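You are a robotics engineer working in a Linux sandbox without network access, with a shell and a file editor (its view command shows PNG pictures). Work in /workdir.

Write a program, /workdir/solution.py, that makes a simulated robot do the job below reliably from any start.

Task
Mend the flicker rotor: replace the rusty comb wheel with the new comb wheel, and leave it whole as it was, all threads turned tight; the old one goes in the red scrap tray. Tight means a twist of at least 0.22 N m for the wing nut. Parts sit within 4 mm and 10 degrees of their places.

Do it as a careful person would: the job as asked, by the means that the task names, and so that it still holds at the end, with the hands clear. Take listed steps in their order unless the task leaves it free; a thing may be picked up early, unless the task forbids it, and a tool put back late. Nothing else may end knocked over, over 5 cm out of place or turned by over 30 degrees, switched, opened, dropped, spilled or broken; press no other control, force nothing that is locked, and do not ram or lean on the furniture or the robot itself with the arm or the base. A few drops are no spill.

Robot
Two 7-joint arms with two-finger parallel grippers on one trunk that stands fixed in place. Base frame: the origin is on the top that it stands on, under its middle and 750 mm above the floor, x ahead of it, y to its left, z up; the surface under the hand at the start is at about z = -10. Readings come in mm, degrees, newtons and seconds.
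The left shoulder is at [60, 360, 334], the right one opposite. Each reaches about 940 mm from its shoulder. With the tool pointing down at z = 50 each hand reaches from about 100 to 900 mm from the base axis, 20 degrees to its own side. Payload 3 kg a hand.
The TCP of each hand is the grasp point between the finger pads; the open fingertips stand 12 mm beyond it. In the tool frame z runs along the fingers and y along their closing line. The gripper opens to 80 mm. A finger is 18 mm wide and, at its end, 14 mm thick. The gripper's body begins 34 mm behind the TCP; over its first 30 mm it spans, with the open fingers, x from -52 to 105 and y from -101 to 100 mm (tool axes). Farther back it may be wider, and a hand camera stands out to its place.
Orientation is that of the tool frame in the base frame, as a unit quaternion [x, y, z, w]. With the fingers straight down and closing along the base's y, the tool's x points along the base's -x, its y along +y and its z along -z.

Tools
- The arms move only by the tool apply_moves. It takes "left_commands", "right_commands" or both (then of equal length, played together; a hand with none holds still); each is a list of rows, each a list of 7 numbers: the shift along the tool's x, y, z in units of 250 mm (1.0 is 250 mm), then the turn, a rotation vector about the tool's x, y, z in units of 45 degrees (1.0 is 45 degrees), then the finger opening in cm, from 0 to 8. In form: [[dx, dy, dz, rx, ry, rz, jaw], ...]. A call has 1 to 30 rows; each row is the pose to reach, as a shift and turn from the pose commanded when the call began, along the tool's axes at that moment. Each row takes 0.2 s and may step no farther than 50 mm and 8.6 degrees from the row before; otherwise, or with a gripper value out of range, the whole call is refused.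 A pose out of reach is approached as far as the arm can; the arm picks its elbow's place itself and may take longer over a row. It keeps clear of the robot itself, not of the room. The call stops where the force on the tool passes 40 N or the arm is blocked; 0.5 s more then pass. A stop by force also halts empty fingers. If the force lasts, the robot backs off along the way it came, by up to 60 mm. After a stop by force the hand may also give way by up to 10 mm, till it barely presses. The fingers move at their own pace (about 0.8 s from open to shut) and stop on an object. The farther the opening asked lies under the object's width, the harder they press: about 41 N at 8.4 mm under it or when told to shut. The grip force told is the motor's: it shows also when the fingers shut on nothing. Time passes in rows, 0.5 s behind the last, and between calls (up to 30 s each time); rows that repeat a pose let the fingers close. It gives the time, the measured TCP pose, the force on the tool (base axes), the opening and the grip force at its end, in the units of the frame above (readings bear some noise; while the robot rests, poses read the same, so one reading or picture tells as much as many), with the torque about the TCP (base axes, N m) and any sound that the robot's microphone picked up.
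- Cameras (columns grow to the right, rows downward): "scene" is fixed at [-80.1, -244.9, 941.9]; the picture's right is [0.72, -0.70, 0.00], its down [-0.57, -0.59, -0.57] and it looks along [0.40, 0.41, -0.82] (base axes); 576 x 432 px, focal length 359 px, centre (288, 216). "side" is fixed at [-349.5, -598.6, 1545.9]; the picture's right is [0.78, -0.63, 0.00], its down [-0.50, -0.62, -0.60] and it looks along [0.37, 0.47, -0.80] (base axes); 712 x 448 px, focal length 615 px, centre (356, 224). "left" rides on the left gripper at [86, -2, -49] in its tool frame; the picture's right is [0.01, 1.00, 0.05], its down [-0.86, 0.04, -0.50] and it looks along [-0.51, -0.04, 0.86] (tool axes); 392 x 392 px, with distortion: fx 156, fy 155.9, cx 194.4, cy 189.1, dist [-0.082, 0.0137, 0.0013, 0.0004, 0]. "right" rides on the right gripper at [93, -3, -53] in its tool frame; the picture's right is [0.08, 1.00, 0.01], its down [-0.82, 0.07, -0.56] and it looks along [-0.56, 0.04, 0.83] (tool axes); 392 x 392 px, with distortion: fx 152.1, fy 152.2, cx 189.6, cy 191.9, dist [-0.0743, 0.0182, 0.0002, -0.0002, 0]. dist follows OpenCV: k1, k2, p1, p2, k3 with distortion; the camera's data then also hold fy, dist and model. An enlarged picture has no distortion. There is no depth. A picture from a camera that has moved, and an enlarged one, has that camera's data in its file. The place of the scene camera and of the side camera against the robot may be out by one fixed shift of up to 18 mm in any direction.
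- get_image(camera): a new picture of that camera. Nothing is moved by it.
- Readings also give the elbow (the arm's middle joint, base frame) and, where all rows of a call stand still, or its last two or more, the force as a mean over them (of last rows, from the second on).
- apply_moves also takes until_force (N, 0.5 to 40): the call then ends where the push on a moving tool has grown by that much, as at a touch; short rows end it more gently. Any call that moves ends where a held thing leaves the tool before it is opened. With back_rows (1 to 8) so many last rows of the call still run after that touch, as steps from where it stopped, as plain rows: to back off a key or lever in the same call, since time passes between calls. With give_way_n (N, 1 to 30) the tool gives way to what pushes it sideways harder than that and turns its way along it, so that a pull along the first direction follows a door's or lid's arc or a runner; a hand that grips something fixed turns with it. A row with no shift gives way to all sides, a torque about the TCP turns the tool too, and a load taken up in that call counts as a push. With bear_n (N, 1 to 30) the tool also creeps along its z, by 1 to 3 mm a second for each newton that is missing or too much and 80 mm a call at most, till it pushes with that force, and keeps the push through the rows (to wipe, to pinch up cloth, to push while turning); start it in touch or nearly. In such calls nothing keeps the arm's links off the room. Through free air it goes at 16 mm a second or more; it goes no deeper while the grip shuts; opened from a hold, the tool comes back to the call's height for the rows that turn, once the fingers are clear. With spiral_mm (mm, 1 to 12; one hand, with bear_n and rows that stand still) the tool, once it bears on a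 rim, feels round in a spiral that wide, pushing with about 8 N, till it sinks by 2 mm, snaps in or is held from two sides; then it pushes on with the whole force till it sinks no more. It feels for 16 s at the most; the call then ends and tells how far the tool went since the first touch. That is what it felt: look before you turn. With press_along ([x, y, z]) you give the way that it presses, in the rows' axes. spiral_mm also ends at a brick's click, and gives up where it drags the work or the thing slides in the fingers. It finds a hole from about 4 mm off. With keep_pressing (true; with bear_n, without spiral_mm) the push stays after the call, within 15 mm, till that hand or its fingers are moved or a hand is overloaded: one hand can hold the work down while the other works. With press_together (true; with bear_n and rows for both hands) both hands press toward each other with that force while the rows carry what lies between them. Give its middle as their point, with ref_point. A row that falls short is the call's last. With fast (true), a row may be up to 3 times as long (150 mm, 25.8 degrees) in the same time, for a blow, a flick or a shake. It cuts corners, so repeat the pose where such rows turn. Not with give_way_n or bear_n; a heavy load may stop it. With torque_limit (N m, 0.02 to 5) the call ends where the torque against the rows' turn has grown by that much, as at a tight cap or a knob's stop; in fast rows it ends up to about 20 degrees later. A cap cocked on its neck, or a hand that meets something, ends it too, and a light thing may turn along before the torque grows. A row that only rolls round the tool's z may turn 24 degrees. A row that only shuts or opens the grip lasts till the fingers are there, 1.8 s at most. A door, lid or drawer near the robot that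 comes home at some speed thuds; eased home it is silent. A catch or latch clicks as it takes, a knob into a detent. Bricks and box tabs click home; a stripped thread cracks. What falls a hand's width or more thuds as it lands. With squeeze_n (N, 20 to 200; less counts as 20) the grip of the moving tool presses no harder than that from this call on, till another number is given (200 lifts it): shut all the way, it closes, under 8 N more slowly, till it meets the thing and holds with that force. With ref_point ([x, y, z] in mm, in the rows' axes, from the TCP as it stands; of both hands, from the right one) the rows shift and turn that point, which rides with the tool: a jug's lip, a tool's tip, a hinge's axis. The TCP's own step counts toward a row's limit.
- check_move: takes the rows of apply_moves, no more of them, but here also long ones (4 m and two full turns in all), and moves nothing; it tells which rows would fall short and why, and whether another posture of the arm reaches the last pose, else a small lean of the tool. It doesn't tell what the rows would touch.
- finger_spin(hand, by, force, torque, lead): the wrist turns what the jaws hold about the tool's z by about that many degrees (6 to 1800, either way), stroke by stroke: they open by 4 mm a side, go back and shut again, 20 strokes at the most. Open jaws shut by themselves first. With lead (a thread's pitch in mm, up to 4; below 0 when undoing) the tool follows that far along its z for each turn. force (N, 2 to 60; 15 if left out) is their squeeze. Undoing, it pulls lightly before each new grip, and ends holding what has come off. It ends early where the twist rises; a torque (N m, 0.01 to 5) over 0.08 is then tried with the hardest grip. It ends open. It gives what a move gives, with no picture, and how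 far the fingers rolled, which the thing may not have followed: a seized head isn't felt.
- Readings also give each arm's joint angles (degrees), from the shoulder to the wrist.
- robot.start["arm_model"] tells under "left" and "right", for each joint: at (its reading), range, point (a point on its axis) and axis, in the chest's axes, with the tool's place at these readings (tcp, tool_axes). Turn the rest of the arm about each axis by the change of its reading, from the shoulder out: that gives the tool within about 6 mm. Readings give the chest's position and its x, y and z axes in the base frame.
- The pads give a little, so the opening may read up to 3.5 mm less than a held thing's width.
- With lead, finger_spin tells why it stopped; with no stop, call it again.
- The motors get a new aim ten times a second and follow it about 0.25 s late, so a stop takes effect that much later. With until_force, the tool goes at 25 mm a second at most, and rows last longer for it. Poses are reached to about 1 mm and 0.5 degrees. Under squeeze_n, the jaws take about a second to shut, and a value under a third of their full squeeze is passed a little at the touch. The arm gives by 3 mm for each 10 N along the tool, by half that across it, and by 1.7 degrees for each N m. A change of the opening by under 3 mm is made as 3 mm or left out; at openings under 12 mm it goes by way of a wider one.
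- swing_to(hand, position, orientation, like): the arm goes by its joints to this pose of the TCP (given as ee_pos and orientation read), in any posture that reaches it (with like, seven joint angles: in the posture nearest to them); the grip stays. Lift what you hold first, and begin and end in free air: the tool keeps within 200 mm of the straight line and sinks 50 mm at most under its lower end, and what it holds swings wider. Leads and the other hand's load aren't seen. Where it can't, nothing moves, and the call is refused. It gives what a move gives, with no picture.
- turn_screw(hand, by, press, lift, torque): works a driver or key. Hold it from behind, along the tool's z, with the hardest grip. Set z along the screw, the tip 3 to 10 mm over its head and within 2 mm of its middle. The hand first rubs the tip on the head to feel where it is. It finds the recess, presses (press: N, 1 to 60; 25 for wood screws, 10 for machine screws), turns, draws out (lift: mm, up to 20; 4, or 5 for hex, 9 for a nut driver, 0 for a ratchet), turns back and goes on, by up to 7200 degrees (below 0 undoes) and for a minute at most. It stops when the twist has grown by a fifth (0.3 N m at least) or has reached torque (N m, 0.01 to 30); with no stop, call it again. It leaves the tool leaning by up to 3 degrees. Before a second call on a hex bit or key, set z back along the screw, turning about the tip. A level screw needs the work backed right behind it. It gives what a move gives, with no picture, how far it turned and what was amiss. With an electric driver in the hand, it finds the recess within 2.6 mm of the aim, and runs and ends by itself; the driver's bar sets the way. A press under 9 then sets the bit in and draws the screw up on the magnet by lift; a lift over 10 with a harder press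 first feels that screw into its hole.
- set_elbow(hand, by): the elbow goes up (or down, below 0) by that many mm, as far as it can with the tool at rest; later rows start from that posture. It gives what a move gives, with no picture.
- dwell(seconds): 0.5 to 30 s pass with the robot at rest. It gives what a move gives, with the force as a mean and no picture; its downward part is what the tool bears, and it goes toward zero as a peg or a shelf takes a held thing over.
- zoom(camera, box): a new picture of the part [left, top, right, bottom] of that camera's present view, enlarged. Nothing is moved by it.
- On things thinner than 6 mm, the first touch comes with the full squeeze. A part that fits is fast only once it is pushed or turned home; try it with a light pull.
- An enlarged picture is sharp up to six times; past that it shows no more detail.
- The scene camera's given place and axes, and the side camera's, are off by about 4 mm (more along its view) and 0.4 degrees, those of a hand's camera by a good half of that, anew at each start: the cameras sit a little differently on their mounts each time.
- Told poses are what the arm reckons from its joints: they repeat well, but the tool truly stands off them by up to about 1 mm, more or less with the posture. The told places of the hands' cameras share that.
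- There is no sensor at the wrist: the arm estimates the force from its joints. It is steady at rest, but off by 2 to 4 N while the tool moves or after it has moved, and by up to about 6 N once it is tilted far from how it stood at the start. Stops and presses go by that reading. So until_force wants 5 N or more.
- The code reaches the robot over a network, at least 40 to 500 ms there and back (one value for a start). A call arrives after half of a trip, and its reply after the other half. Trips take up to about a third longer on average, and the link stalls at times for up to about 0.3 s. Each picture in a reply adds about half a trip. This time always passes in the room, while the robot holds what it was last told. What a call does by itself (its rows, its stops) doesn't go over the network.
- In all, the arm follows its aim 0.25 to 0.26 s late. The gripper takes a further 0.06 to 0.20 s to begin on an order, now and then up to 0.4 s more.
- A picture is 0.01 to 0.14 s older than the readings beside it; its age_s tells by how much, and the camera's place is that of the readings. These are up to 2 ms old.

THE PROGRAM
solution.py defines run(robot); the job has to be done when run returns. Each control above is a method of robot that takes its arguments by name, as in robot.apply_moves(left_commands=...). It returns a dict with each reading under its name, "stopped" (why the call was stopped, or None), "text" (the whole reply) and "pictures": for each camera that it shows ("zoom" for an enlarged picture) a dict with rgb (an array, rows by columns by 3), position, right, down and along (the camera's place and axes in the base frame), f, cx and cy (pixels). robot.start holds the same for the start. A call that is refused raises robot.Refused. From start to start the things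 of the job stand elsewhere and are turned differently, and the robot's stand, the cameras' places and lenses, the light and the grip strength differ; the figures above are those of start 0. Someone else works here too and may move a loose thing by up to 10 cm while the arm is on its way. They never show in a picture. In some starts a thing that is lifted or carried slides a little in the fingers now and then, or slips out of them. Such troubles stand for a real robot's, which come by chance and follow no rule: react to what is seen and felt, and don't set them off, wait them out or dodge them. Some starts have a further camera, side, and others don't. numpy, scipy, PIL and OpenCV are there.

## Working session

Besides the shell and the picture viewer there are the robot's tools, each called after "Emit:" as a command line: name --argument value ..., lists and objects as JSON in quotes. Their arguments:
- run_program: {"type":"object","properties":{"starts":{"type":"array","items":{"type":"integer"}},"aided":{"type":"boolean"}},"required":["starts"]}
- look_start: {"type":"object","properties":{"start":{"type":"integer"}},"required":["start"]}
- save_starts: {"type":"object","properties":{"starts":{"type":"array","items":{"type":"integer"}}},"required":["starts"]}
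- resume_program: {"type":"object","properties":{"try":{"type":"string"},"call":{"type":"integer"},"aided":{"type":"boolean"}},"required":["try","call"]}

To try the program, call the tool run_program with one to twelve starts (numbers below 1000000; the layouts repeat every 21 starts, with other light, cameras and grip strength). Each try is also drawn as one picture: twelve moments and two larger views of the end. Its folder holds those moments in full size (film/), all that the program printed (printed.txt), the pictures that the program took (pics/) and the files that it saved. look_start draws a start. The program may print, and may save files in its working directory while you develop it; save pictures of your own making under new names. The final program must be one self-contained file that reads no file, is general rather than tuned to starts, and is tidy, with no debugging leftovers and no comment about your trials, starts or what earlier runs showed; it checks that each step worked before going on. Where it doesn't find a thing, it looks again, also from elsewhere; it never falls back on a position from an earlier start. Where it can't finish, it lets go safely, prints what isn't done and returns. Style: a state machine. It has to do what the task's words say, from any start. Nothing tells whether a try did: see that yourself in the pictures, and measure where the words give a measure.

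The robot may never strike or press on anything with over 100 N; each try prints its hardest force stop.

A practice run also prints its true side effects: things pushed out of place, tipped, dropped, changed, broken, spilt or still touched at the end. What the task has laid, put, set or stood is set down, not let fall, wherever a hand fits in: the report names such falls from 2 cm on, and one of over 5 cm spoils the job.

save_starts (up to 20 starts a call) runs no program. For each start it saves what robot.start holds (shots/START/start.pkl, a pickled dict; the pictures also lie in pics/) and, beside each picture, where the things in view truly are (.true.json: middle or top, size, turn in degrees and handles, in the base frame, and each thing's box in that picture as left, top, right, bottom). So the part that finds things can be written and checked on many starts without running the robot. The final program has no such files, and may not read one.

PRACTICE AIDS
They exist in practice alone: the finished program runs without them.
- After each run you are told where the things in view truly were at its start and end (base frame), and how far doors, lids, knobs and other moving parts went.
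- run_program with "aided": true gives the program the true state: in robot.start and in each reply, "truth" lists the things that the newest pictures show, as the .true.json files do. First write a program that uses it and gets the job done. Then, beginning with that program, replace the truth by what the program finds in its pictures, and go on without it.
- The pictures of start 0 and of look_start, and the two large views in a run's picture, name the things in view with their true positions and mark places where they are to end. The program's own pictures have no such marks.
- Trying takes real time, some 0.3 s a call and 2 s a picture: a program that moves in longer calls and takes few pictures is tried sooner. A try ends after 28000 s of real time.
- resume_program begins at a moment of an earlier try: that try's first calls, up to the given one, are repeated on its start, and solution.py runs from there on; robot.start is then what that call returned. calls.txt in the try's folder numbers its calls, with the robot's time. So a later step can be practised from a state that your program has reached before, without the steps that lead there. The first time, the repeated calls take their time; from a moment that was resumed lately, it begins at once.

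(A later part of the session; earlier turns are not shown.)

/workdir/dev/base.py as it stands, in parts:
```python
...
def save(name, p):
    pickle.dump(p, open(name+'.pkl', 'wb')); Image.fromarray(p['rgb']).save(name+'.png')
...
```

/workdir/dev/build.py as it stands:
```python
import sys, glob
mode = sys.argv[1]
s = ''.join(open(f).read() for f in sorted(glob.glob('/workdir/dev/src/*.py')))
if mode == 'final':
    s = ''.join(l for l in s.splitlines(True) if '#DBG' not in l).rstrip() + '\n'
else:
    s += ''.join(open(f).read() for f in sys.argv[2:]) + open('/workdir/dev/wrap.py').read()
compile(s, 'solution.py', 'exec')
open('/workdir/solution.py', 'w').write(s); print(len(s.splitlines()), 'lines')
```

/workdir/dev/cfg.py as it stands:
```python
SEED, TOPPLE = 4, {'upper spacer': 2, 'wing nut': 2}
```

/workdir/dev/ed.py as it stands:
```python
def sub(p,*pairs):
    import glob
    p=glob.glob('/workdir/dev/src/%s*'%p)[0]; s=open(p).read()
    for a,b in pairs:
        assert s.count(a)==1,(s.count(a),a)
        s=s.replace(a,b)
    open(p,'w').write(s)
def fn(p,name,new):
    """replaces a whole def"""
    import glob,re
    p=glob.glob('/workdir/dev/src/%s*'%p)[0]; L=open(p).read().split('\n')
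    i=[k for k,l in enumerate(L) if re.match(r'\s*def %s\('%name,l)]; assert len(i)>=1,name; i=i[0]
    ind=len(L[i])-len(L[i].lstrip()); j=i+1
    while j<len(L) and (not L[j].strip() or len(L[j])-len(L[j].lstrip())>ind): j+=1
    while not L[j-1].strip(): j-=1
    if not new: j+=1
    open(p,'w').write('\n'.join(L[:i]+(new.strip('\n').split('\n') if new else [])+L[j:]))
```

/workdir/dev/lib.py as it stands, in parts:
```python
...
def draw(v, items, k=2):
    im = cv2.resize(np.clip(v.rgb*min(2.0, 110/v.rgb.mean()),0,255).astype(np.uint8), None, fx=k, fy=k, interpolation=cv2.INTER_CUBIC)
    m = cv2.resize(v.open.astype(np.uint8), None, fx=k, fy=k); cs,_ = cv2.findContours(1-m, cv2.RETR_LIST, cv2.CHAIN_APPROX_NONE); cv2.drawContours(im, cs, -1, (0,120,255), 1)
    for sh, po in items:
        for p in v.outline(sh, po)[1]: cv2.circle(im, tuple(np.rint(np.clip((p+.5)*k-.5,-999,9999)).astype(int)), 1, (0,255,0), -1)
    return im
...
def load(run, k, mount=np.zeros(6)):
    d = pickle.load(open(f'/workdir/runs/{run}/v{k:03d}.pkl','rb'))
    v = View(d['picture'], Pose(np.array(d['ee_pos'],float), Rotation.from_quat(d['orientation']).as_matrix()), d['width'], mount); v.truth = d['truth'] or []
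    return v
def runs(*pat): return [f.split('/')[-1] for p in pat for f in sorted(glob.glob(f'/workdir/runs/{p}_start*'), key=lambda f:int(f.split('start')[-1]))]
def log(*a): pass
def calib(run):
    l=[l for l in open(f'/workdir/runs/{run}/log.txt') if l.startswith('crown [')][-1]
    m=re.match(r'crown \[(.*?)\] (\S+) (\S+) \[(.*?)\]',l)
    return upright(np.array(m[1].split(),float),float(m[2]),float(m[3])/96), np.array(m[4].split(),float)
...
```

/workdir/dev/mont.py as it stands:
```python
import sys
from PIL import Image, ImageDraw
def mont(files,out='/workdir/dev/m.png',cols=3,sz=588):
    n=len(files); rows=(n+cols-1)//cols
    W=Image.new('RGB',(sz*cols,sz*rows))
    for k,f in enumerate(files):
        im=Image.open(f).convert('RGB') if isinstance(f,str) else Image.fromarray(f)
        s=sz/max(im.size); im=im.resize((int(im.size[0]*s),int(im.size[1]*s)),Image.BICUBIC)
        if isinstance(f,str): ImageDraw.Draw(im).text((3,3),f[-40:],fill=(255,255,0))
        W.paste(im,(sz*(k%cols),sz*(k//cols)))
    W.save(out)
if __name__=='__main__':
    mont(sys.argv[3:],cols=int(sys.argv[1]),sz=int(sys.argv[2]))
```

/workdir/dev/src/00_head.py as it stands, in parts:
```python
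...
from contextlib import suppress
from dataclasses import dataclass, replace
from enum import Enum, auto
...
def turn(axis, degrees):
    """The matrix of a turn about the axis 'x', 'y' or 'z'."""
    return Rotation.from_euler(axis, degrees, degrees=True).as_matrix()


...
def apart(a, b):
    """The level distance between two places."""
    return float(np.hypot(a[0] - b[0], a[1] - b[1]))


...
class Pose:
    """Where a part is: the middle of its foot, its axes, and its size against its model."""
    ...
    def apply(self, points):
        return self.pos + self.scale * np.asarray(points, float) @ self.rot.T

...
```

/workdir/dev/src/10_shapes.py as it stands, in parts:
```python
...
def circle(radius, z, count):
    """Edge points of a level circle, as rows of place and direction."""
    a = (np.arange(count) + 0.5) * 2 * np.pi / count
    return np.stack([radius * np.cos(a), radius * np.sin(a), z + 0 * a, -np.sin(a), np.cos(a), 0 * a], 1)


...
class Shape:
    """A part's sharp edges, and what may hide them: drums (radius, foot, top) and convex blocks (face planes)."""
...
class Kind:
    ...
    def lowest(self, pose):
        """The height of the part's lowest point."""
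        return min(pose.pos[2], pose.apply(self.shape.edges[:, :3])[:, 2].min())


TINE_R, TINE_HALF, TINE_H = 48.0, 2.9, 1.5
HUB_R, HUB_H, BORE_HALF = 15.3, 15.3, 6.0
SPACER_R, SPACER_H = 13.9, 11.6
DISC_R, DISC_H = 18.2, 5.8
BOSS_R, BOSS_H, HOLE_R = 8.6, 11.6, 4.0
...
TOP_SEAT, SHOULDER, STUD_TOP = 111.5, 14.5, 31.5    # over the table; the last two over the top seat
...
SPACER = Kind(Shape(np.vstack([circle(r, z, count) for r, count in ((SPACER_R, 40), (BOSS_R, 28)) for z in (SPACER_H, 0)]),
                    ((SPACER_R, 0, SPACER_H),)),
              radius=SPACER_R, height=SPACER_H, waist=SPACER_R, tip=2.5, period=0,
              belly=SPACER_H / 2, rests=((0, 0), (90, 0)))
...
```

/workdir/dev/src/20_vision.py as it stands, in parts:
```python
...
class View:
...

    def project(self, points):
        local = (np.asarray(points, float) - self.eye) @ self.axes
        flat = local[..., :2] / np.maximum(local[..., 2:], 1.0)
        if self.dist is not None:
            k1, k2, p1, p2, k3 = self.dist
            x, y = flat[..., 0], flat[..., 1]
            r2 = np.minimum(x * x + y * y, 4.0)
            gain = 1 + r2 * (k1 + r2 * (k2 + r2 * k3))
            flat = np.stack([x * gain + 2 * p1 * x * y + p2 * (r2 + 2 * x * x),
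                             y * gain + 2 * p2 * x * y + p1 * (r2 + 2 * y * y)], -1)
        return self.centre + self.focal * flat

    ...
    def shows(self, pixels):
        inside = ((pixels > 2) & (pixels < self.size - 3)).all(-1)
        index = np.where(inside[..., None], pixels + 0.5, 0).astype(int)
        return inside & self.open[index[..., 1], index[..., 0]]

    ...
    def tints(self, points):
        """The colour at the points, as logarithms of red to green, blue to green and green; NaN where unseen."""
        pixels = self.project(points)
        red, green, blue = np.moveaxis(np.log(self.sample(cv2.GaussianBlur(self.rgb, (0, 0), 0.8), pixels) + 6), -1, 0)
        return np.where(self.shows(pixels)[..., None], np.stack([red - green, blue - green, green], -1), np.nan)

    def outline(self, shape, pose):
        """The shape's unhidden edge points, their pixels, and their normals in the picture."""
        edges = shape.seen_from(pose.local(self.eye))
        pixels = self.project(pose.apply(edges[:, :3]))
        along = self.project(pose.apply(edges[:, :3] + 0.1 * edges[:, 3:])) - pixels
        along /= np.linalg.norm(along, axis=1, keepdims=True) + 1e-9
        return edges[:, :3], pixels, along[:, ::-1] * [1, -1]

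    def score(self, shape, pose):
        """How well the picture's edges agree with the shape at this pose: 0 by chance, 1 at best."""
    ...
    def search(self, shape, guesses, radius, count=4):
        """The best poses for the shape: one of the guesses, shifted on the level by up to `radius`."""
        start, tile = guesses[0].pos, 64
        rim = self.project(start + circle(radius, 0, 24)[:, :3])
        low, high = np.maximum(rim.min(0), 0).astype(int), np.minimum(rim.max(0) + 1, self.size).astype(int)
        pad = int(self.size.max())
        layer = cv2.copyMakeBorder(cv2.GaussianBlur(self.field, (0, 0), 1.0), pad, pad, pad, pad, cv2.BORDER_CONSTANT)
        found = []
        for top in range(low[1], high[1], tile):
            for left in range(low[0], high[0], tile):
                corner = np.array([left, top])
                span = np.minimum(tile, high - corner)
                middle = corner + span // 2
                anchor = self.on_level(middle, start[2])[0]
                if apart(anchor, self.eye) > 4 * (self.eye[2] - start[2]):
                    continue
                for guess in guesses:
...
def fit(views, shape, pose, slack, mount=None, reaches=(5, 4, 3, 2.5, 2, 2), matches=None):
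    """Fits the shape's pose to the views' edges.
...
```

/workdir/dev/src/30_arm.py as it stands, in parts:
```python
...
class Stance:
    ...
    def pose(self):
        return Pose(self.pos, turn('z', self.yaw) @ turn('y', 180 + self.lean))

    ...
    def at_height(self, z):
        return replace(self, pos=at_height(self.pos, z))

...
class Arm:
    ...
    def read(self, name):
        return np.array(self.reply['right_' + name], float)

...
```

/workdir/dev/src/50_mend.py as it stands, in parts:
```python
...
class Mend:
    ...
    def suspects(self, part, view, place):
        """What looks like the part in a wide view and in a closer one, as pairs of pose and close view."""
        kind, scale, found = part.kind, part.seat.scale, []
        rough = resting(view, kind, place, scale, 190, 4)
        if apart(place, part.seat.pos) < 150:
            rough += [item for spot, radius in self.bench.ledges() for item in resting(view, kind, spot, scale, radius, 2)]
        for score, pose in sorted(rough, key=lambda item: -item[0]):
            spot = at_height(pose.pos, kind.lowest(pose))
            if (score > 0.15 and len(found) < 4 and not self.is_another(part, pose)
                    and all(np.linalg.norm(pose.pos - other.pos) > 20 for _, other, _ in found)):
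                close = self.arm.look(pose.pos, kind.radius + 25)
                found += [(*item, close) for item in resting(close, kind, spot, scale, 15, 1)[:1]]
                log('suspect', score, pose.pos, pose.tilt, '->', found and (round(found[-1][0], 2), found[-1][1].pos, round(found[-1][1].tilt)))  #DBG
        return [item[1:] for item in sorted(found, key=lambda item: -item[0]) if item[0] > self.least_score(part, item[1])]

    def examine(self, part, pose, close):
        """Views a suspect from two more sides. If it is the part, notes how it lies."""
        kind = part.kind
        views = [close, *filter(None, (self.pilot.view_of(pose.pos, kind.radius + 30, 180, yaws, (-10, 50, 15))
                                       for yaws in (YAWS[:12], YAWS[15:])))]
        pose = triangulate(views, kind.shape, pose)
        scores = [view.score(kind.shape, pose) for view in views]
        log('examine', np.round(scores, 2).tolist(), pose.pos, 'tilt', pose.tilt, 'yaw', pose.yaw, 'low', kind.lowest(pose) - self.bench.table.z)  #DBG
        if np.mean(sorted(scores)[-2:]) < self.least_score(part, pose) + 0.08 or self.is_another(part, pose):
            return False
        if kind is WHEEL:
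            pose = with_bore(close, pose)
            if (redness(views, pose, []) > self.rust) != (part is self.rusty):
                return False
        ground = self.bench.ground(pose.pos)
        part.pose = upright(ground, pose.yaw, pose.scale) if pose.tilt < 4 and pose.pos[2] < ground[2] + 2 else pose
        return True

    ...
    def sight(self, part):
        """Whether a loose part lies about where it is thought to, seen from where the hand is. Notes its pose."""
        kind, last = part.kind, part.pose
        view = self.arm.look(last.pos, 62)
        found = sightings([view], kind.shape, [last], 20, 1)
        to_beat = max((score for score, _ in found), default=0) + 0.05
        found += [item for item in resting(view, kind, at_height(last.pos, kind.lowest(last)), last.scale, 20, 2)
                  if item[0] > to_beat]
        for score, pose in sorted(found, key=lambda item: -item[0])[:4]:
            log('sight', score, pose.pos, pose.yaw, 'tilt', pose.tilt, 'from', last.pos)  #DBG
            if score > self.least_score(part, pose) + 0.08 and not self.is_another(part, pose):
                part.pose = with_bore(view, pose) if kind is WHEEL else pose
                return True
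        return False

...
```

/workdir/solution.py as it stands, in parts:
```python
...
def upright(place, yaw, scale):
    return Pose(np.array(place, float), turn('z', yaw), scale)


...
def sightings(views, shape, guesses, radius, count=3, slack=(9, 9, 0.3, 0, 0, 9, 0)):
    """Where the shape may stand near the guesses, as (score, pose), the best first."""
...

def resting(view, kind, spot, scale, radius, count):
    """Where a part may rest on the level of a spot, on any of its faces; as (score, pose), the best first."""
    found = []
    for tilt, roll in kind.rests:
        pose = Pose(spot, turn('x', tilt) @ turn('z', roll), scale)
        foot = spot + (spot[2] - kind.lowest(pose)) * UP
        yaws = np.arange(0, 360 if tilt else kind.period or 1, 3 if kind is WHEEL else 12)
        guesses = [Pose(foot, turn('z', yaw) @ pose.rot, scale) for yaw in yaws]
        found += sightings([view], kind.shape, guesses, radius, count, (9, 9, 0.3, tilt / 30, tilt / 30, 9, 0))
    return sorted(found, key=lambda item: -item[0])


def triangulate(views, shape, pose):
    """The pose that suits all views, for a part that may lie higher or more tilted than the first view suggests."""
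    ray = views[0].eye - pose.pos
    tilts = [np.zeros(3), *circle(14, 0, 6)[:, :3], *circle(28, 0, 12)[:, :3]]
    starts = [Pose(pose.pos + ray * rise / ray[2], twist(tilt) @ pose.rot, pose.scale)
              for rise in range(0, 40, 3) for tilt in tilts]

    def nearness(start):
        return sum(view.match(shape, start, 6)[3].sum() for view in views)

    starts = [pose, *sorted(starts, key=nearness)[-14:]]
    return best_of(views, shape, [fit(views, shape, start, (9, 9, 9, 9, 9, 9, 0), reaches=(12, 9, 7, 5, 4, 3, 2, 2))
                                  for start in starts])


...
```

Emit:
run_program --starts '[14,16,3]' --aided true

```text
start 14: the program ran to its end; ended at 1659 s after 1276 calls; force stops 0; side effects: none; picture: runs/043_start14/film.png
truly, at the start (base frame, mm): comb wheel middle [360.0, 110.0, 59.0], turned -96.0 degrees; brass spacer middle [360.0, 110.0, 73.0], turned -96.0 degrees; comb wheel middle [219.0, 144.0, 2.0], turned 96.0 degrees; brass spacer middle [360.0, 110.0, 100.0], turned -96.0 degrees; comb wheel middle [360.0, 110.0, 113.0], turned -96.0 degrees; end disc middle [360.0, 110.0, 123.0], turned -96.0 degrees; wing nut middle [360.0, 110.0, 137.0], turned -96.0 degrees; rusty comb wheel middle [360.0, 110.0, 86.0], turned -96.0 degrees; red scrap tray inside top [251.0, -186.0, -2.0], turned -51.0 degrees; leaflet middle [636.0, 80.0, 117.0], turned -105.0 degrees; flicker case middle [704.0, 630.0, 92.0], turned -71.0 degrees
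truly, at the end (base frame, mm): comb wheel middle [360.0, 110.0, 59.0], turned -95.0 degrees; brass spacer middle [360.0, 110.0, 73.0], turned -95.0 degrees; comb wheel middle [219.0, 144.0, 2.0], turned 96.0 degrees; brass spacer middle [242.0, -7.0, 7.0], turned -150.0 degrees; comb wheel middle [473.0, -236.0, 2.0], turned -141.0 degrees; end disc middle [391.0, -47.0, -3.0], turned -112.0 degrees; wing nut middle [381.0, 273.0, 4.0], turned 119.0 degrees; rusty comb wheel middle [360.0, 110.0, 86.0], turned -95.0 degrees; red scrap tray inside top [251.0, -186.0, -2.0], turned -51.0 degrees
TOPPLE wing nut [(-112.0, 125)]
   RIGHTING 125 PICK_UP wing nut : the wing nut lies badly
   RIGHTING 90 PICK_UP wing nut : the wing nut lies badly
TOPPLE wing nut [(-146.0, 125)]
   ANYHOW 125 PICK_UP wing nut : the wing nut lies badly
   RIGHTING 125 PICK_UP wing nut : the wing nut lies badly
   RIGHTING 90 PICK_UP wing nut : the wing nut lies badly
TOPPLE upper spacer [(60.0, 90)]
   RIGHTING 89 PICK_UP upper spacer : the upper spacer lies badly
TOPPLE upper spacer [(-150.0, 90)]
   ANYHOW 96 PICK_UP upper spacer : the upper spacer is not where it was
   ANYHOW 96    ANYHOW 90 PICK_UP upper spacer : the upper spacer is not where it was
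PICK_UP upper spacer : the upper spacer is out of reach
PICK_UP upper spacer : the upper spacer is out of reach
RECOVER upper spacer : the arm fell short
RECOVER upper spacer : the arm fell short
RECOVER upper spacer : the arm fell short
RECOVER upper spacer : the arm fell short
RECOVER upper spacer : the arm fell short
RECOVER upper spacer : the arm fell short
RECOVER upper spacer : the arm fell short
RECOVER upper spacer : the arm fell short
Giving up: the arm fell short. Not done: scrapping the rusty wheel, rebuilding the rotor with the new wheel, tightening the wing nut

start 16: the program ran to its end; ended at 448 s after 299 calls; force stops 0; side effects: none; picture: runs/043_start16/film.png
truly, at the start (base frame, mm): comb wheel middle [281.0, 82.0, 64.0], turned -93.0 degrees; comb wheel middle [359.0, 341.0, 5.0], turned 75.0 degrees; comb wheel middle [281.0, 82.0, 120.0], turned -93.0 degrees; end disc middle [281.0, 82.0, 131.0], turned -93.0 degrees; wing nut middle [281.0, 82.0, 146.0], turned 113.0 degrees; rusty comb wheel middle [281.0, 82.0, 92.0], turned -93.0 degrees; red scrap tray inside top [340.0, -173.0, 1.0], turned -87.0 degrees; leaflet middle [560.0, 22.0, 140.0], turned -94.0 degrees; flicker case middle [555.0, 610.0, 101.0], turned -100.0 degrees; red scrap tray middle [340.0, -173.0, 11.0], turned -87.0 degrees
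truly, at the end (base frame, mm): comb wheel middle [281.0, 82.0, 64.0], turned -93.0 degrees; comb wheel middle [359.0, 341.0, 5.0], turned 75.0 degrees; comb wheel middle [281.0, 82.0, 120.0], turned -93.0 degrees; end disc middle [281.0, 82.0, 131.0], turned -93.0 degrees; wing nut middle [439.0, -52.0, 5.0], turned -83.0 degrees; rusty comb wheel middle [281.0, 82.0, 92.0], turned -93.0 degrees; red scrap tray inside top [340.0, -177.0, 1.0], turned -88.0 degrees; red scrap tray middle [340.0, -177.0, 11.0], turned -88.0 degrees
TOPPLE wing nut [(164.0, 125)]
   RIGHTING 125 PICK_UP wing nut : the wing nut lies badly
   RIGHTING 90 PICK_UP wing nut : the wing nut lies badly
PARK wing nut : the arm was stopped on its way
RECOVER wing nut : the fingers are empty
PICK_UP wing nut : the wing nut is out of reach
PICK_UP wing nut : the wing nut is out of reach
PICK_UP wing nut : the wing nut is out of reach
PICK_UP wing nut : the wing nut is out of reach
PICK_UP wing nut : the wing nut is out of reach
PICK_UP wing nut : the wing nut is out of reach
PICK_UP wing nut : the wing nut is out of reach
PICK_UP wing nut : the wing nut is out of reach
Giving up: the wing nut is out of reach. Not done: scrapping the rusty wheel, rebuilding the rotor with the new wheel, tightening the wing nut

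start 3: the program ran to its end; ended at 1060 s after 721 calls; force stops 0; side effects: none; picture: runs/043_start3/film.png
truly, at the start (base frame, mm): comb wheel middle [227.0, 55.0, 54.0], turned -95.0 degrees; comb wheel middle [186.0, 197.0, -2.0], turned 11.0 degrees; comb wheel middle [227.0, 55.0, 107.0], turned -95.0 degrees; end disc middle [227.0, 55.0, 117.0], turned -95.0 degrees; wing nut middle [227.0, 55.0, 131.0], turned -95.0 degrees; rusty comb wheel middle [227.0, 55.0, 81.0], turned -95.0 degrees; red scrap tray inside top [294.0, -257.0, -6.0], turned -82.0 degrees; leaflet middle [527.0, 88.0, 126.0], turned -95.0 degrees; red scrap tray middle [294.0, -257.0, 4.0], turned -82.0 degrees; flicker case middle [526.0, 518.0, 89.0], turned -59.0 degrees
truly, at the end (base frame, mm): comb wheel middle [227.0, 55.0, 55.0], turned -95.0 degrees; comb wheel middle [186.0, 197.0, -2.0], turned 11.0 degrees; brass spacer middle [352.0, 100.0, -4.0], turned -38.0 degrees; comb wheel middle [500.0, -276.0, -2.0], turned -140.0 degrees; end disc middle [332.0, 179.0, -7.0], turned -98.0 degrees; wing nut middle [312.0, -79.0, 1.0], turned 135.0 degrees; rusty comb wheel middle [227.0, 55.0, 81.0], turned -95.0 degrees; red scrap tray inside top [294.0, -257.0, -6.0], turned -82.0 degrees; leaflet middle [527.0, 88.0, 126.0], turned -95.0 degrees
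TOPPLE wing nut [(33.0, 125)]
   ANYHOW 125 PICK_UP wing nut : the wing nut lies badly
   RIGHTING 90 PICK_UP wing nut : the wing nut lies badly
PARK wing nut : the arm fell short
TOPPLE wing nut [(-137.0, 125)]
   RIGHTING 125 PICK_UP wing nut : the wing nut lies badly
   RIGHTING 90 PICK_UP wing nut : the wing nut lies badly
TOPPLE upper spacer [(104.0, 90)]
   RIGHTING 90 PICK_UP upper spacer : the upper spacer lies badly
TOPPLE upper spacer [(-158.0, 180)]
PICK_UP upper spacer : the upper spacer is not where it was
all topples recovered
Giving up: the upper spacer is not where it was. Not done: scrapping the rusty wheel, rebuilding the rotor with the new wheel, tightening the wing nut
```

```bash
cd /workdir/dev; f=../runs/043_start16/log.txt; n=$(grep -n "TROUBLE PARK" $f | head -1 | cut -d: -f1); sed -n "$((n-16)),$((n+6))p" $f | grep -v "zoom v" | sed 's/  */ /g; s/right hand would fall short: //' | cut -c1-290
```

```text
 231 apply 1 t 336.9 [371.3 207.4 78.4] yaw 15.1 lean 0.6 F [ 0.9 -0.9 -3. ] Tz -0.2 w 62.0 J -82 -47 139 101 41 47
 232 apply 12 t 339.9 [371.5 208.6 78.3] yaw 105.0 lean 0.3 F [ 0.7 -1.7 -0.9] Tz -0.18 w 62.0 J -85 -45 143 102 35 44
 233 apply 1 t 340.7 [371.4 208.1 63.6] yaw 104.5 lean -0.1 F [ 1.2 -0.8 -1.6] Tz 0.06 w 62.0 J -86 -46 144 102 37 43
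 234 apply 21 {'until_force': 6.0} t 345.6 [371.9 208.7 22.3] yaw 105.1 lean -0.0 F [ 1.8 -1.8 -1.2] Tz 0.08 w 62.0 J -86 -52 144 99 43 42
 235 apply 4 {'until_force': 6.0} t 347.0 [371.4 208.6 15.4] yaw 105.0 lean -0.1 F [ 1.8 -1.7 -1.5] Tz -0.01 w 62.0 J -86 -53 145 99 43 41
 236 apply 1 t 348.5 [371.4 208.7 15.5] yaw 104.5 lean -0.1 F [ 1.9 -1.1 -1.1] Tz -0.04 w 42.2 J -86 -53 145 99 43 41
 237 apply 10 {'until_force': 28} t 351.1 [371.4 208.1 62.9] yaw 104.5 lean -0.1 F [ 0.5 -0.4 -2.8] Tz -0.03 w 42.2 J -83 -48 141 101 41 45
 238 check row 5, 6, 7 (row 5: the arm would meet the robot's body; short by 0.0 mm and 13.0 degrees; no clear posture reaches the last pose from here; 
 239 check row 17, 18, 19, 21, 22 (row 17: the arm would meet the other arm; short by 12.0 mm and 0.0 degrees; no clear posture reaches the last pose fr
 240 check row 17, 18, 19, 20, 21, 22, 23, 24, 25 (row 17: the arm would meet the other arm; short by 21.0 mm and 0.0 degrees; no clear posture reaches 
 241 check row 26, 27, 28, 29 (row 26: the arm would meet the other arm; short by 53.0 mm and 0.0 degrees; no clear posture reaches the last pose from h
 244 apply 3 t 353.9 [370.9 207.7 142.7] yaw 104.5 lean -0.1 F [ 1.3 -0.7 -2.3] Tz -0.16 w 42.2 J -79 -40 136 103 35 51
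 245 apply 6 t 355.7 [339.4 -30.1 141.6] yaw 104.7 lean -0.0 F [ 1.5 0.5 -0.7] Tz -0.02 w 42.2 J -55 -4 106 150 9 28
 246 apply 2 t 357.1 [340.7 -30.6 206.6] yaw 104.5 lean -0.2 F [ 1.4 -0.7 -2.1] Tz -0.15 w 42.2 J -66 18 114 147 -24 42
 247 apply 21 t 361.9 [340.4 -30.1 206.3] yaw -46.2 lean 64.1 F [ 0.5 1.6 -0.1] Tz 0.13 w 42.2 J -88 -15 114 139 70 88
 248 apply 4 t 363.3 [339.5 -30.2 205.7] yaw 284.6 lean 76.6 F [ 1.3 2.3 -0.4] Tz 0.18 w 22.7 J -84 -4 110 154 96 76 heard: thud stopped in row 4 (right hand): the held thing left the tool
TROUBLE PARK the arm was stopped on its way
STATE RECOVER wing nut
 249 apply 3 {'until_force': 25} t 364.5 [340. -30.6 220.4] yaw 284.6 lean 76.6 F [ 1.4 2.5 -1. ] Tz 0.04 w 0.0 J -83 3 109 154 93 69
TROUBLE RECOVER the fingers are empty
STATE RECOVER wing nut
 250 apply 1 t 365.9 [340.1 -30.6 220.3] yaw 284.5 lean 76.6 F [ 1.4 2.6 -1. ] Tz 0.04 w 61.4 J -83 3 109 154 93 69
 251 apply 3 {'until_force': 25} t 367.1 [339.4 -30.3 235.7] yaw 284.6 lean 76.8 F [ 1.2 2.1 -1. ] Tz 0.18 w 61.4 J -85 10 111 155 90 63
```

```bash
cd /workdir/dev && f=../runs/043_start14/log.txt; n=$(grep -n "^TOPPLE upper" $f | tail -1 | cut -d: -f1); sed -n "$n,\$p" $f | grep -v "zoom v\|^suspect\| check " | sed 's/  */ /g; s/ F \[[^]]*\] Tz [-0-9.]*//' | cut -c1-150 | awk '/^(STATE|TROUBLE|sight|examine|HOLD|TOPPLE)/{if(p)print p; p=""; print; next}{p=$0}' | head -60
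```

```text
TOPPLE upper spacer [(-150.0, 90)]
STATE SEARCH upper spacer
 726 apply 8 t 1114.7 [ 302.1 -128.8 125. ] yaw 135.4 lean -10.2 w 79.9 J 107 -30 -82 164 -43 30
examine [0.61, 0.09, 0.34] [ 297.9 -122.4 27.4] tilt 88.76 yaw -49.1 low 20.51
 734 apply 8 t 1124.2 [359.8 112.7 125. ] yaw 135.0 lean -10.3 w 79.9 J 162 -68 -101 121 -69 61
examine [0.55, 0.22, 0.01] [349. 97.2 32.1] tilt 90.69 yaw -130.02 low 25.13
 744 apply 8 t 1135.7 [238.4 -13.4 124.5] yaw 135.3 lean -10.2 w 79.9 J 140 -61 -94 152 -74 53
examine [0.6, 0.2, 0.21] [239.8 -15.2 5.3] tilt 86.91 yaw -149.57 low -1.49
 753 apply 8 t 1146.0 [382.3 61.1 111.6] yaw 135.3 lean -10.2 w 79.9 J 154 -66 -103 126 -69 58
examine [0.27, 0.33, 0.17] [380.1 57.9 -0.2] tilt 11.35 yaw 0.64 low 4.16
 771 apply 8 t 1168.8 [213.1 107.8 124.4] yaw 134.9 lean -9.9 w 79.9 J 163 -83 -94 135 -85 72
examine [0.7, 0.18, 0.28] [215.4 105.9 7.8] tilt 94.63 yaw 98.69 low 0.06
 779 apply 8 t 1177.7 [237.6 -14.5 125.1] yaw 135.4 lean -10.0 w 79.9 J 138 -82 -93 152 -85 72
examine [0.56, 0.21, 0.15] [239.8 -14.5 5.6] tilt 85.5 yaw -145.9 low -1.18
 797 apply 8 t 1199.5 [229.4 108.2 123.3] yaw 135.0 lean -10.2 w 79.9 J 162 -82 -95 133 -84 71
examine [0.67, 0.62, 0.22] [230. 106.6 8.2] tilt 96.12 yaw -84.02 low 0.18
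STATE DECIDE upper spacer
 801 swing 0 {'hand': 'right', 'position': [460.1, -359.9, 404.0], 'like': [0, -10, 0, 110, 0, 80, 0], 'orientation': [0.0, 1.0, 0.0, 0.0]} t 1209.9 [
STATE PICK_UP upper spacer
HOLD ANYHOW 0 tilt 96.12
 805 apply 9 t 1218.7 [226. 106.6 59. ] yaw 135.1 lean 0.0 w 45.8 J 34 26 31 135 -33 25
sight 0.27 [243.9 116.1 7. ] 124.77 tilt 90.56 from [230. 106.6 8.2]
sight 0.18 [243.2 96. 8.1] -83.84 tilt 96.12 from [230. 106.6 8.2]
TROUBLE PICK_UP the upper spacer is not where it was
STATE SEARCH upper spacer
 823 apply 8 t 1241.8 [207.1 108.3 124.9] yaw 135.1 lean -10.5 w 79.9 J 6 23 59 141 -25 25
examine [0.72, 0.11, 0.14] [207.7 108.6 4.2] tilt 90.52 yaw 96.45 low -2.8
 835 apply 1 t 1257.6 [349.2 92.8 125.3] yaw 209.8 lean -10.0 w 79.9 J -5 44 64 120 -42 57
examine [0.69, 0.13, -0.02] [353.1 94.2 6.1] tilt 93.71 yaw -155.26 low -1.48
 847 apply 1 t 1275.0 [348.6 51.8 125.1] yaw 210.0 lean -10.4 w 79.9 J -13 41 68 127 -42 54
examine [0.66, 0.02, 0.08] [348. 53.1 13.2] tilt 89.25 yaw -5.62 low 6.31
 856 apply 8 t 1287.9 [311.7 96.5 211.5] yaw 135.3 lean -9.6 w 79.9 J -18 20 77 133 -16 41
examine [0.54, 0.04, 0.05] [307.6 93. 101.7] tilt 86.13 yaw 23.1 low 94.88
 876 apply 1 t 1315.0 [343.1 91.8 123.6] yaw 195.1 lean -9.6 w 79.9 J -8 44 66 122 -43 53
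examine [0.73, 0.07, 0.03] [344.6 91.8 9.6] tilt 92.59 yaw -155.16 low 2.25
 885 apply 8 t 1327.5 [322. 87.8 211.1] yaw 135.5 lean -9.9 w 79.9 J -22 23 80 133 -20 41
examine [0.62, 0.12, 0.21] [320. 85.2 104.7] tilt 92.64 yaw -154.52 low 97.26
 894 apply 8 t 1338.3 [235.8 113.4 124.6] yaw 135.1 lean -10.0 w 79.9 J -2 34 65 136 -42 32
examine [0.68, 0.2, 0.08] [236.9 113.4 5.8] tilt 88.63 yaw 126.12 low -1.12
 904 apply 8 t 1350.7 [348. 44.5 125.4] yaw 135.3 lean -10.3 w 79.9 J -19 34 67 137 -39 34
examine [0.67, 0.09, 0.14] [346.7 42.9 21. ] tilt 92.97 yaw 175.33 low 13.51
 922 apply 8 t 1372.7 [228.8 108. 124.1] yaw 135.0 lean -9.7 w 79.9 J -70 -15 141 138 38 30
examine [0.67, 0.62, 0.21] [229.7 106.1 9. ] tilt 96.03 yaw -82.6 low 0.96
STATE DECIDE upper spacer
 926 swing 0 {'hand': 'right', 'position': [460.1, -359.9, 404.0], 'like': [0, -10, 0, 110, 0, 80, 0], 'orientation': [0.0, 1.0, 0.0, 0.0]} t 1381.9 [
STATE PICK_UP upper spacer
HOLD ANYHOW 0 tilt 96.03
 930 apply 9 t 1390.6 [226.6 104.1 59. ] yaw 135.2 lean 0.3 w 45.8 J 33 26 31 136 -34 25
sight 0.5 [244.2 114.9 7.8] 126.88 tilt 89.53 from [229.7 106.1 9. ]
HOLD ANYHOW 0 tilt 89.53
 936 apply 1 t 1400.4 [246.8 116.3 59.4] yaw -29.9 lean -0.3 w 45.8 J 60 23 6 134 -7 22
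sight 0.22 [236.9 135.8 7.7] 128.26 tilt 89.53 from [244.2 114.9 7.8]
TROUBLE PICK_UP the upper spacer is not where it was
STATE SEARCH upper spacer
 954 apply 8 t 1424.2 [213. 112.6 124.6] yaw 135.3 lean -10.0 w 79.9 J 31 14 37 141 0 23
examine [0.72, 0.15, 0.2] [214.4 111.5 8.9] tilt 92.31 yaw 96.62 low 1.55
 964 apply 8 t 1435.7 [352. 95.2 125.2] yaw 135.2 lean -9.8 w 79.9 J 15 22 39 130 -8 30
examine [0.67, 0.11, 0.13] [342.8 91.5 35.3] tilt 93.82 yaw -154.52 low 27.69
 974 apply 8 t 1447.4 [246.9 117.3 124.4] yaw 135.4 lean -9.7 w 79.9 J 14 21 49 137 -15 26
examine [0.6, 0.28, 0.22] [247.7 117.1 5. ] tilt 93.7 yaw -54.64 low -2.65
```

```bash
cd /workdir/dev && f=../runs/043_start14/log.txt; n=$(grep -n "^TOPPLE upper" $f | tail -1 | cut -d: -f1); sed -n "$n,\$p" $f | grep "zoom v\|^suspect\|^examine" | head -20 | sed 's/  */ /g' | cut -c1-130
```

```text
 714 zoom v078 {'box': [102, 43, 311, 251]}
 715 zoom v079 {'box': [129, 196, 189, 256]}
suspect 0.69 [356. 107.1 6.8] 87.24 -> (0.53, array([361.1, 111.6, 6.9]), 90)
 716 zoom v080 {'box': [87, 30, 152, 95]}
suspect 0.62 [ 316.9 -138.2 6.8] 89.57 -> (0.62, array([ 303.8, -130.7, 6.8]), 89)
 717 zoom v081 {'box': [174, 111, 234, 171]}
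suspect 0.57 [241.2 -4.7 -7.1] 0.0 -> (0.48, array([240.6, -15.4, 6.8]), 89)
 718 zoom v082 {'box': [107, 174, 167, 234]}
suspect 0.57 [383.7 60.8 -7.1] 0.0 -> (0.31, array([383.1, 60.1, -7.1]), 0)
 723 zoom v083 {'box': [163, 102, 255, 194]}
 727 zoom v084 {'box': [163, 100, 256, 193]}
examine [0.61, 0.09, 0.34] [ 297.9 -122.4 27.4] tilt 88.76 yaw -49.1 low 20.51
 731 zoom v085 {'box': [165, 102, 258, 195]}
 735 zoom v086 {'box': [163, 101, 255, 194]}
examine [0.55, 0.22, 0.01] [349. 97.2 32.1] tilt 90.69 yaw -130.02 low 25.13
 741 zoom v087 {'box': [162, 102, 255, 195]}
 745 zoom v088 {'box': [162, 100, 255, 194]}
examine [0.6, 0.2, 0.21] [239.8 -15.2 5.3] tilt 86.91 yaw -149.57 low -1.49
 750 zoom v089 {'box': [163, 102, 256, 194]}
 754 zoom v090 {'box': [163, 102, 255, 194]}
```

```bash
cd /workdir/dev && cat > t6.py <<'E'
from lib import *
run='043_start14'; crown,mount=calib(run); s=crown.scale
def lying(pos,yaw): return Pose(np.array(pos,float),turn('z',yaw)@turn('x',90),s)
true=lying([0,0,0],-150); true=replace(true,pos=np.array([242,-7,7.])-true.rot[:,2]*5.8)
ims=[]
for k,p in ((79,lying([361.1,111.6,6.9],-130)),(80,lying([303.8,-130.7,6.8],-49)),(81,lying([240.6,-15.4,6.8],-149.6)),(81,true),(87,true),(88,true)):
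    v=load(run,k,mount); q=fit([v],SPACER.shape,p,(9,9,.3,3,3,9,0),reaches=(5,4,3,2)) if p is true else p
    print(k,len(v.outline(SPACER.shape,q)[0]),round(v.score(SPACER.shape,q),2),q.pos, v.tints(q.apply([[0,0,5.8]])))
    ims.append(cv2.resize(draw(v,[(SPACER.shape,q)],1),(380,380)))
from PIL import Image
Image.fromarray(np.vstack([np.hstack(ims[:3]),np.hstack(ims[3:])])).save('m.png')
E
python3 t6.py
```

```text
79 50 0.38 [361.1 111.6   6.9] [[-0.01 -0.09  3.48]]
80 95 0.57 [ 303.8 -130.7    6.8] [[ 0.89 -0.02  3.81]]
81 95 0.42 [240.6 -15.4   6.8] [[ 0.23 -0.66  4.79]]
81 95 0.7 [245.2  -12.22   7.  ] [[ 0.21 -0.62  4.98]]
87 95 0.79 [244.52 -13.15   6.78] [[ 0.42 -0.97  4.06]]
88 94 0.82 [244.89 -12.84   6.77] [[ 0.38 -1.    4.13]]
```

View /workdir/dev/m.png

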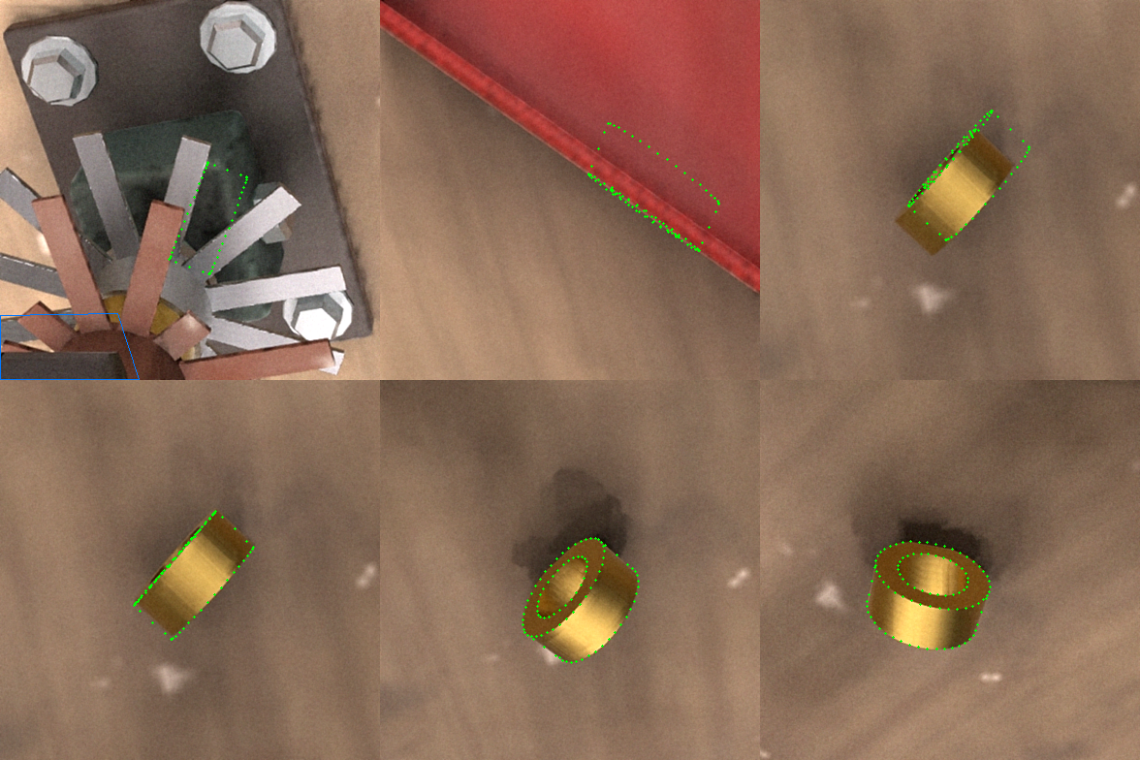

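```bash
cd /workdir/dev && cat > t6.py <<'E'
from lib import *
ring=circle((SPACER_R+BOSS_R)/2,SPACER_H/2,16)[:,:3]
for run in runs('041','042','038'):
    crown,mount=calib(run); t=open(f'/workdir/runs/{run}/log.txt').read()
    out=[]
    for sec in t.split('STATE ')[1:]:
        if 'upper spacer' not in sec.split('\n')[0]: continue
        for m in re.finditer(r' v(\d\d\d)[^\n]*\nsight (\S+) \[(.*?)\] \S+ tilt 0.0',sec):
            if float(m[2])<0.6: continue
            v=load(run,int(m[1]),mount); p=upright(np.array(m[3].split(),float),0,crown.scale)
            a=np.nanmedian(v.tints(p.apply(ring)),0); b=np.nanmedian(v.tints(p.apply(ring*[3,3,0])),0)
            out.append('%.2f/%.2f'%(a[1],b[1]))
    print(run[4:],*out[:2],end=' | ')
E
python3 t6.py 2>/dev/null
```

```text
start21 -0.76/-0.20 | start22 -0.71/-0.14 -0.71/-0.14 | start23 -0.76/-0.21 -0.79/-0.21 | start24 -0.86/-0.32 -0.87/-0.32 | start25 -0.69/-0.10 -0.83/-0.09 | start26 -0.85/-0.19 -0.94/-0.19 | start27 -0.66/-0.24 -0.65/-0.24 | start28 -0.73/-0.13 -0.90/-0.13 | start29 -0.58/-0.11 -0.64/-0.12 | start30 -0.76/-0.37 -0.86/-0.38 | start31 -0.67/-0.12 -0.74/-0.12 | start32 -0.86/-0.36 -1.00/-0.36 | start27 -0.66/-0.24 -0.65/-0.24 | start33 -0.80/-0.21 -1.01/-0.21 | start34 -0.73/-0.19 -0.73/-0.19 | start35 -0.77/-0.06 -0.78/-0.05 | start36 -0.63/-0.18 -0.76/-0.17 | start37 -0.71/-0.09 -0.77/-0.09 | start38 -1.04/-0.16 -1.11/-0.16 | start39 -0.95/-0.29 -1.02/-0.28 | start40 -0.88/-0.17 -0.92/-0.18 | start42 -1.05/-0.47 -1.03/-0.46 | start43 -0.77/-0.24 -0.80/-0.25 | start44 -0.73/-0.22 -0.74/-0.23 | start1 -0.78/-0.28 -0.79/-0.28 | start12 -0.53/-0.21 -0.65/-0.20 | start13 -0.75/-0.23 -0.79/-0.23 | start14 -0.78/-0.20 -0.91/-0.20 | start16 -0.69/-0.12 -0.93/-0.11 | start19 -0.99/-0.32 -1.10/-0.31 |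 
```

```bash
cd /workdir/dev && python3 - <<'E'
from ed import *
sub('25',("def resting(view, kind, spot, scale, radius, count):",'''def is_brass(view, spacer):
    """Whether a spacer at this pose is yellower than what lies round it."""
    wall = circle((SPACER_R + BOSS_R) / 2, SPACER_H / 2, 16)[:, :3]
    own, around = (np.nanmedian(view.tints(points)[:, 1]) for points in (spacer.apply(wall), spacer.pos + 2.5 * wall))
    return own < around - 0.2


def resting(view, kind, spot, scale, radius, count):'''),
("""tilt / 30, 9, 0))
    return sorted(found, key=lambda item: -item[0])""","""tilt / 30, 9, 0))
    return sorted((item for item in found if kind is not SPACER or is_brass(view, item[1])), key=lambda item: -item[0])"""),
("""def triangulate(views, shape, pose):
    \"\"\"The pose that suits all views, for a part that may lie higher or more tilted than the first view suggests.\"\"\"
    ray = views[0].eye - pose.pos
""","""def triangulate(views, kind, pose):
    \"\"\"The pose that suits all views, for a part that may lie higher or more tilted than the first view suggests.\"\"\"
    shape, ray = kind.shape, views[0].eye - pose.pos
"""),
("""    starts = [pose, *sorted(starts, key=nearness)[-14:]]
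""","""    starts = [pose, *sorted(starts, key=nearness)[-14:]]
    starts += [other for view in views[1:] for _, other in resting(view, kind, kind.spot(pose), pose.scale, 15, 1)]
"""))
sub('10',("""        return min(pose.pos[2], pose.apply(self.shape.edges[:, :3])[:, 2].min())
""","""        return min(pose.pos[2], pose.apply(self.shape.edges[:, :3])[:, 2].min())

    def spot(self, pose):
        \"\"\"The point under the part's foot, on the level that it rests on.\"\"\"
        return at_height(pose.pos, self.lowest(pose))
"""))
sub('50',("triangulate(views, kind.shape, pose)","triangulate(views, kind, pose)"),
("            spot = at_height(pose.pos, kind.lowest(pose))\n",""),
("resting(close, kind, spot, scale, 15, 1)[:1]","resting(close, kind, kind.spot(pose), scale, 15, 3)[:1]"),
("rough = resting(view, kind, place, scale, 190, 4)","rough = resting(view, kind, place, scale, 190, 8)"),
("""        found += [item for item in resting(view, kind, at_height(last.pos, kind.lowest(last)), last.scale, 20, 2)
                  if item[0] > to_beat]""","""        found += [item for item in resting(view, kind, kind.spot(last), last.scale, 20, 2) if item[0] > to_beat]"""))
E
cat > t6.py <<'E'
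from lib import *
run='043_start14'; crown,mount=calib(run); s=crown.scale; z=crown.pos[2]-TOP_SEAT*s
t=time.time()
for sc,p in resting(load(run,78,mount),SPACER,np.array([250,0,z]),s,190,8): print('wide',round(sc,2),p.pos,round(p.tilt))
print(time.time()-t)
V=[load(run,k,mount) for k in (81,87,88)]
r=resting(V[0],SPACER,np.array([241,-5,z]),s,15,3)
for sc,p in r: print('close',round(sc,2),p.pos,round(p.tilt))
q=triangulate(V,SPACER,r[0][1]); print(q.pos,q.tilt,[v.score(SPACER.shape,q) for v in V])
print([(sc,p.pos) for sc,p in sightings(V[:1],SPACER.shape,[q],20,1)])
E
python3 t6.py 2>&1 | grep -v Warn
```

```text
2.1244561672210693
close 0.48 [240.59 -15.4    6.84] 89
close 0.48 [234.21  -5.64   6.84] 91
close 0.47 [246.26   1.39   6.86] 92
[238.76  -2.98   6.81] 90.31623587761092 [0.6958065996412518, 0.8077351676529667, 0.7789239032199693]
[(0.7054577348263709, array([238.81,  -3.04,   6.84]))]
```

```bash
cd /workdir/dev && cat > t8.py <<'E'
from lib import *
import os
cases=[]
for run in runs('03[2-7]','040','042','043'):
    try: crown,mount=calib(run)
    except Exception: continue
    for f in sorted(glob.glob(f'/workdir/runs/{run}/v*.pkl')):
        d=pickle.load(open(f,'rb'))
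        if d['picture'].get('dist') is not None: continue
        for t in d['truth'] or []:
            if t['name']=='brass spacer' and 'centre' in t and t['centre'][2]<25:
                v=load(run,int(f[-7:-4]),mount); c=np.array(t['centre']); px=v.project(c+circle(20,0,8)[:,:3])
                if v.shows(px).all(): cases.append((run,int(f[-7:-4]),c,t['tilt'],np.ptp(px,axis=0).max()/40))
pickle.dump(cases,open('cases.pkl','wb')); print(len(cases), Counter((c[0],80<c[3]<100) for c in cases if 80<c[3]<100))
E
time python3 t8.py 2>&1 | tail -3
```

```text
207 Counter({('035_start13', True): 36, ('036_start14', True): 33, ('043_start14', True): 20, ('040_start7', True): 7, ('043_start3', True): 5})
real	0m8.865s
user	0m6.156s
sys	0m0.804s
```

```bash
cd /workdir/dev && cat > t6.py <<'E'
from lib import *
import copy, warnings; warnings.simplefilter('ignore')
cases=pickle.load(open('cases.pkl','rb'))
L=[c for c in cases if 80<c[3]<100][::2]; U=[c for c in cases if not 10<c[3]<170][::6]
_sf=Shape.seen_from
def thin(self,eye):
    e=_sf(self,eye)
    if abs(eye[2])<0.3*np.linalg.norm(eye):
        flat=e[:,:3]@np.linalg.svd(eye[None])[2][1:].T
        e=e[np.unique(np.rint(flat/3),axis=0,return_index=True)[1]]
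    return e
def brass(v):
    rgb=np.log(cv2.GaussianBlur(v.rgb,(0,0),1.5)+6); b=rgb[...,2]-rgb[...,1]
    o=copy.copy(v); o.field=v.field*ndimage.maximum_filter(b<np.median(b)-0.25,7)[...,None]; return o
import lib
_ib=lib.is_brass
for name,th,br in (('now',0,0),('thin',1,0),('mask',0,1),('thin+mask',1,1)):
    Shape.seen_from=thin if th else _sf; lib.is_brass=(lambda *a:True) if br else _ib
    res=[]
    for C in L,U:
        E=[]
        for run,k,c,tilt,ppm in C:
            crown,mount=calib(run); s=crown.scale; z=crown.pos[2]-TOP_SEAT*s; v=load(run,k,mount)
            if br: v=brass(v)
            r=resting(v,SPACER,at_height(c+[3,-2,0],z),s,*((15,3) if ppm>2.2 else (190,4)))
            E.append((apart(r[0][1].apply([0,0,5.8]),c),r[0][0],ppm>2.2) if r else (999,0,ppm>2.2))
        E=np.array(E); cl=E[:,2]>0
        res.append('close %d/%d wide %d/%d minscore %.2f'%((E[cl,0]<2.5).sum(),cl.sum(),(E[~cl,0]<12).sum(),(~cl).sum(),E[E[:,0]<2.5,1].min()))
    print(name,res,flush=True)
E
time python3 t6.py
```

```text
now ['close 40/40 wide 4/11 minscore 0.46', 'close 15/15 wide 3/3 minscore 0.76']
thin ['close 40/40 wide 5/11 minscore 0.52', 'close 15/15 wide 3/3 minscore 0.76']
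mask ['close 40/40 wide 11/11 minscore 0.54', 'close 15/15 wide 3/3 minscore 0.75']
thin+mask ['close 40/40 wide 11/11 minscore 0.55', 'close 15/15 wide 3/3 minscore 0.75']
real	3m4.625s
user	3m3.053s
sys	0m0.184s
```

```bash
cd /workdir/dev && python3 - <<'E'
from ed import *
fn('25','is_brass','')
sub('25',("""    return sorted((item for item in found if kind is not SPACER or is_brass(view, item[1])), key=lambda item: -item[0])""","""    return sorted(found, key=lambda item: -item[0])"""),
("""    found = []
    for tilt, roll in kind.rests:""","""    view, found = view.brass_only() if kind is SPACER else view, []
    for tilt, roll in kind.rests:"""),("\n\n\n\ndef resting","\n\n\ndef resting"))
sub('20',("""    def project(self, points):""","""    def brass_only(self):
        \"\"\"This view with only the edges of what is yellower than the rest.\"\"\"
        _, green, blue = np.moveaxis(np.log(cv2.GaussianBlur(self.rgb, (0, 0), 1.5) + 6), -1, 0)
        yellow = green - blue
        view = copy(self)
        view.field = self.field * ndimage.maximum_filter(yellow > np.median(yellow) + 0.25, 7)[..., None]
        return view

    def project(self, points):"""))
sub('00',("from dataclasses","from copy import copy\nfrom dataclasses"))
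sub('50',("scale, 190, 8)","scale, 190, 4)"),("kind.spot(pose), scale, 15, 3)[:1]","kind.spot(pose), scale, 15, 2)[:1]"))
E
echo "SEED, TOPPLE = 4, {'upper spacer': 3}" > cfg.py; python3 build.py dev cfg.py x7.py
```

```text
1818 lines
```

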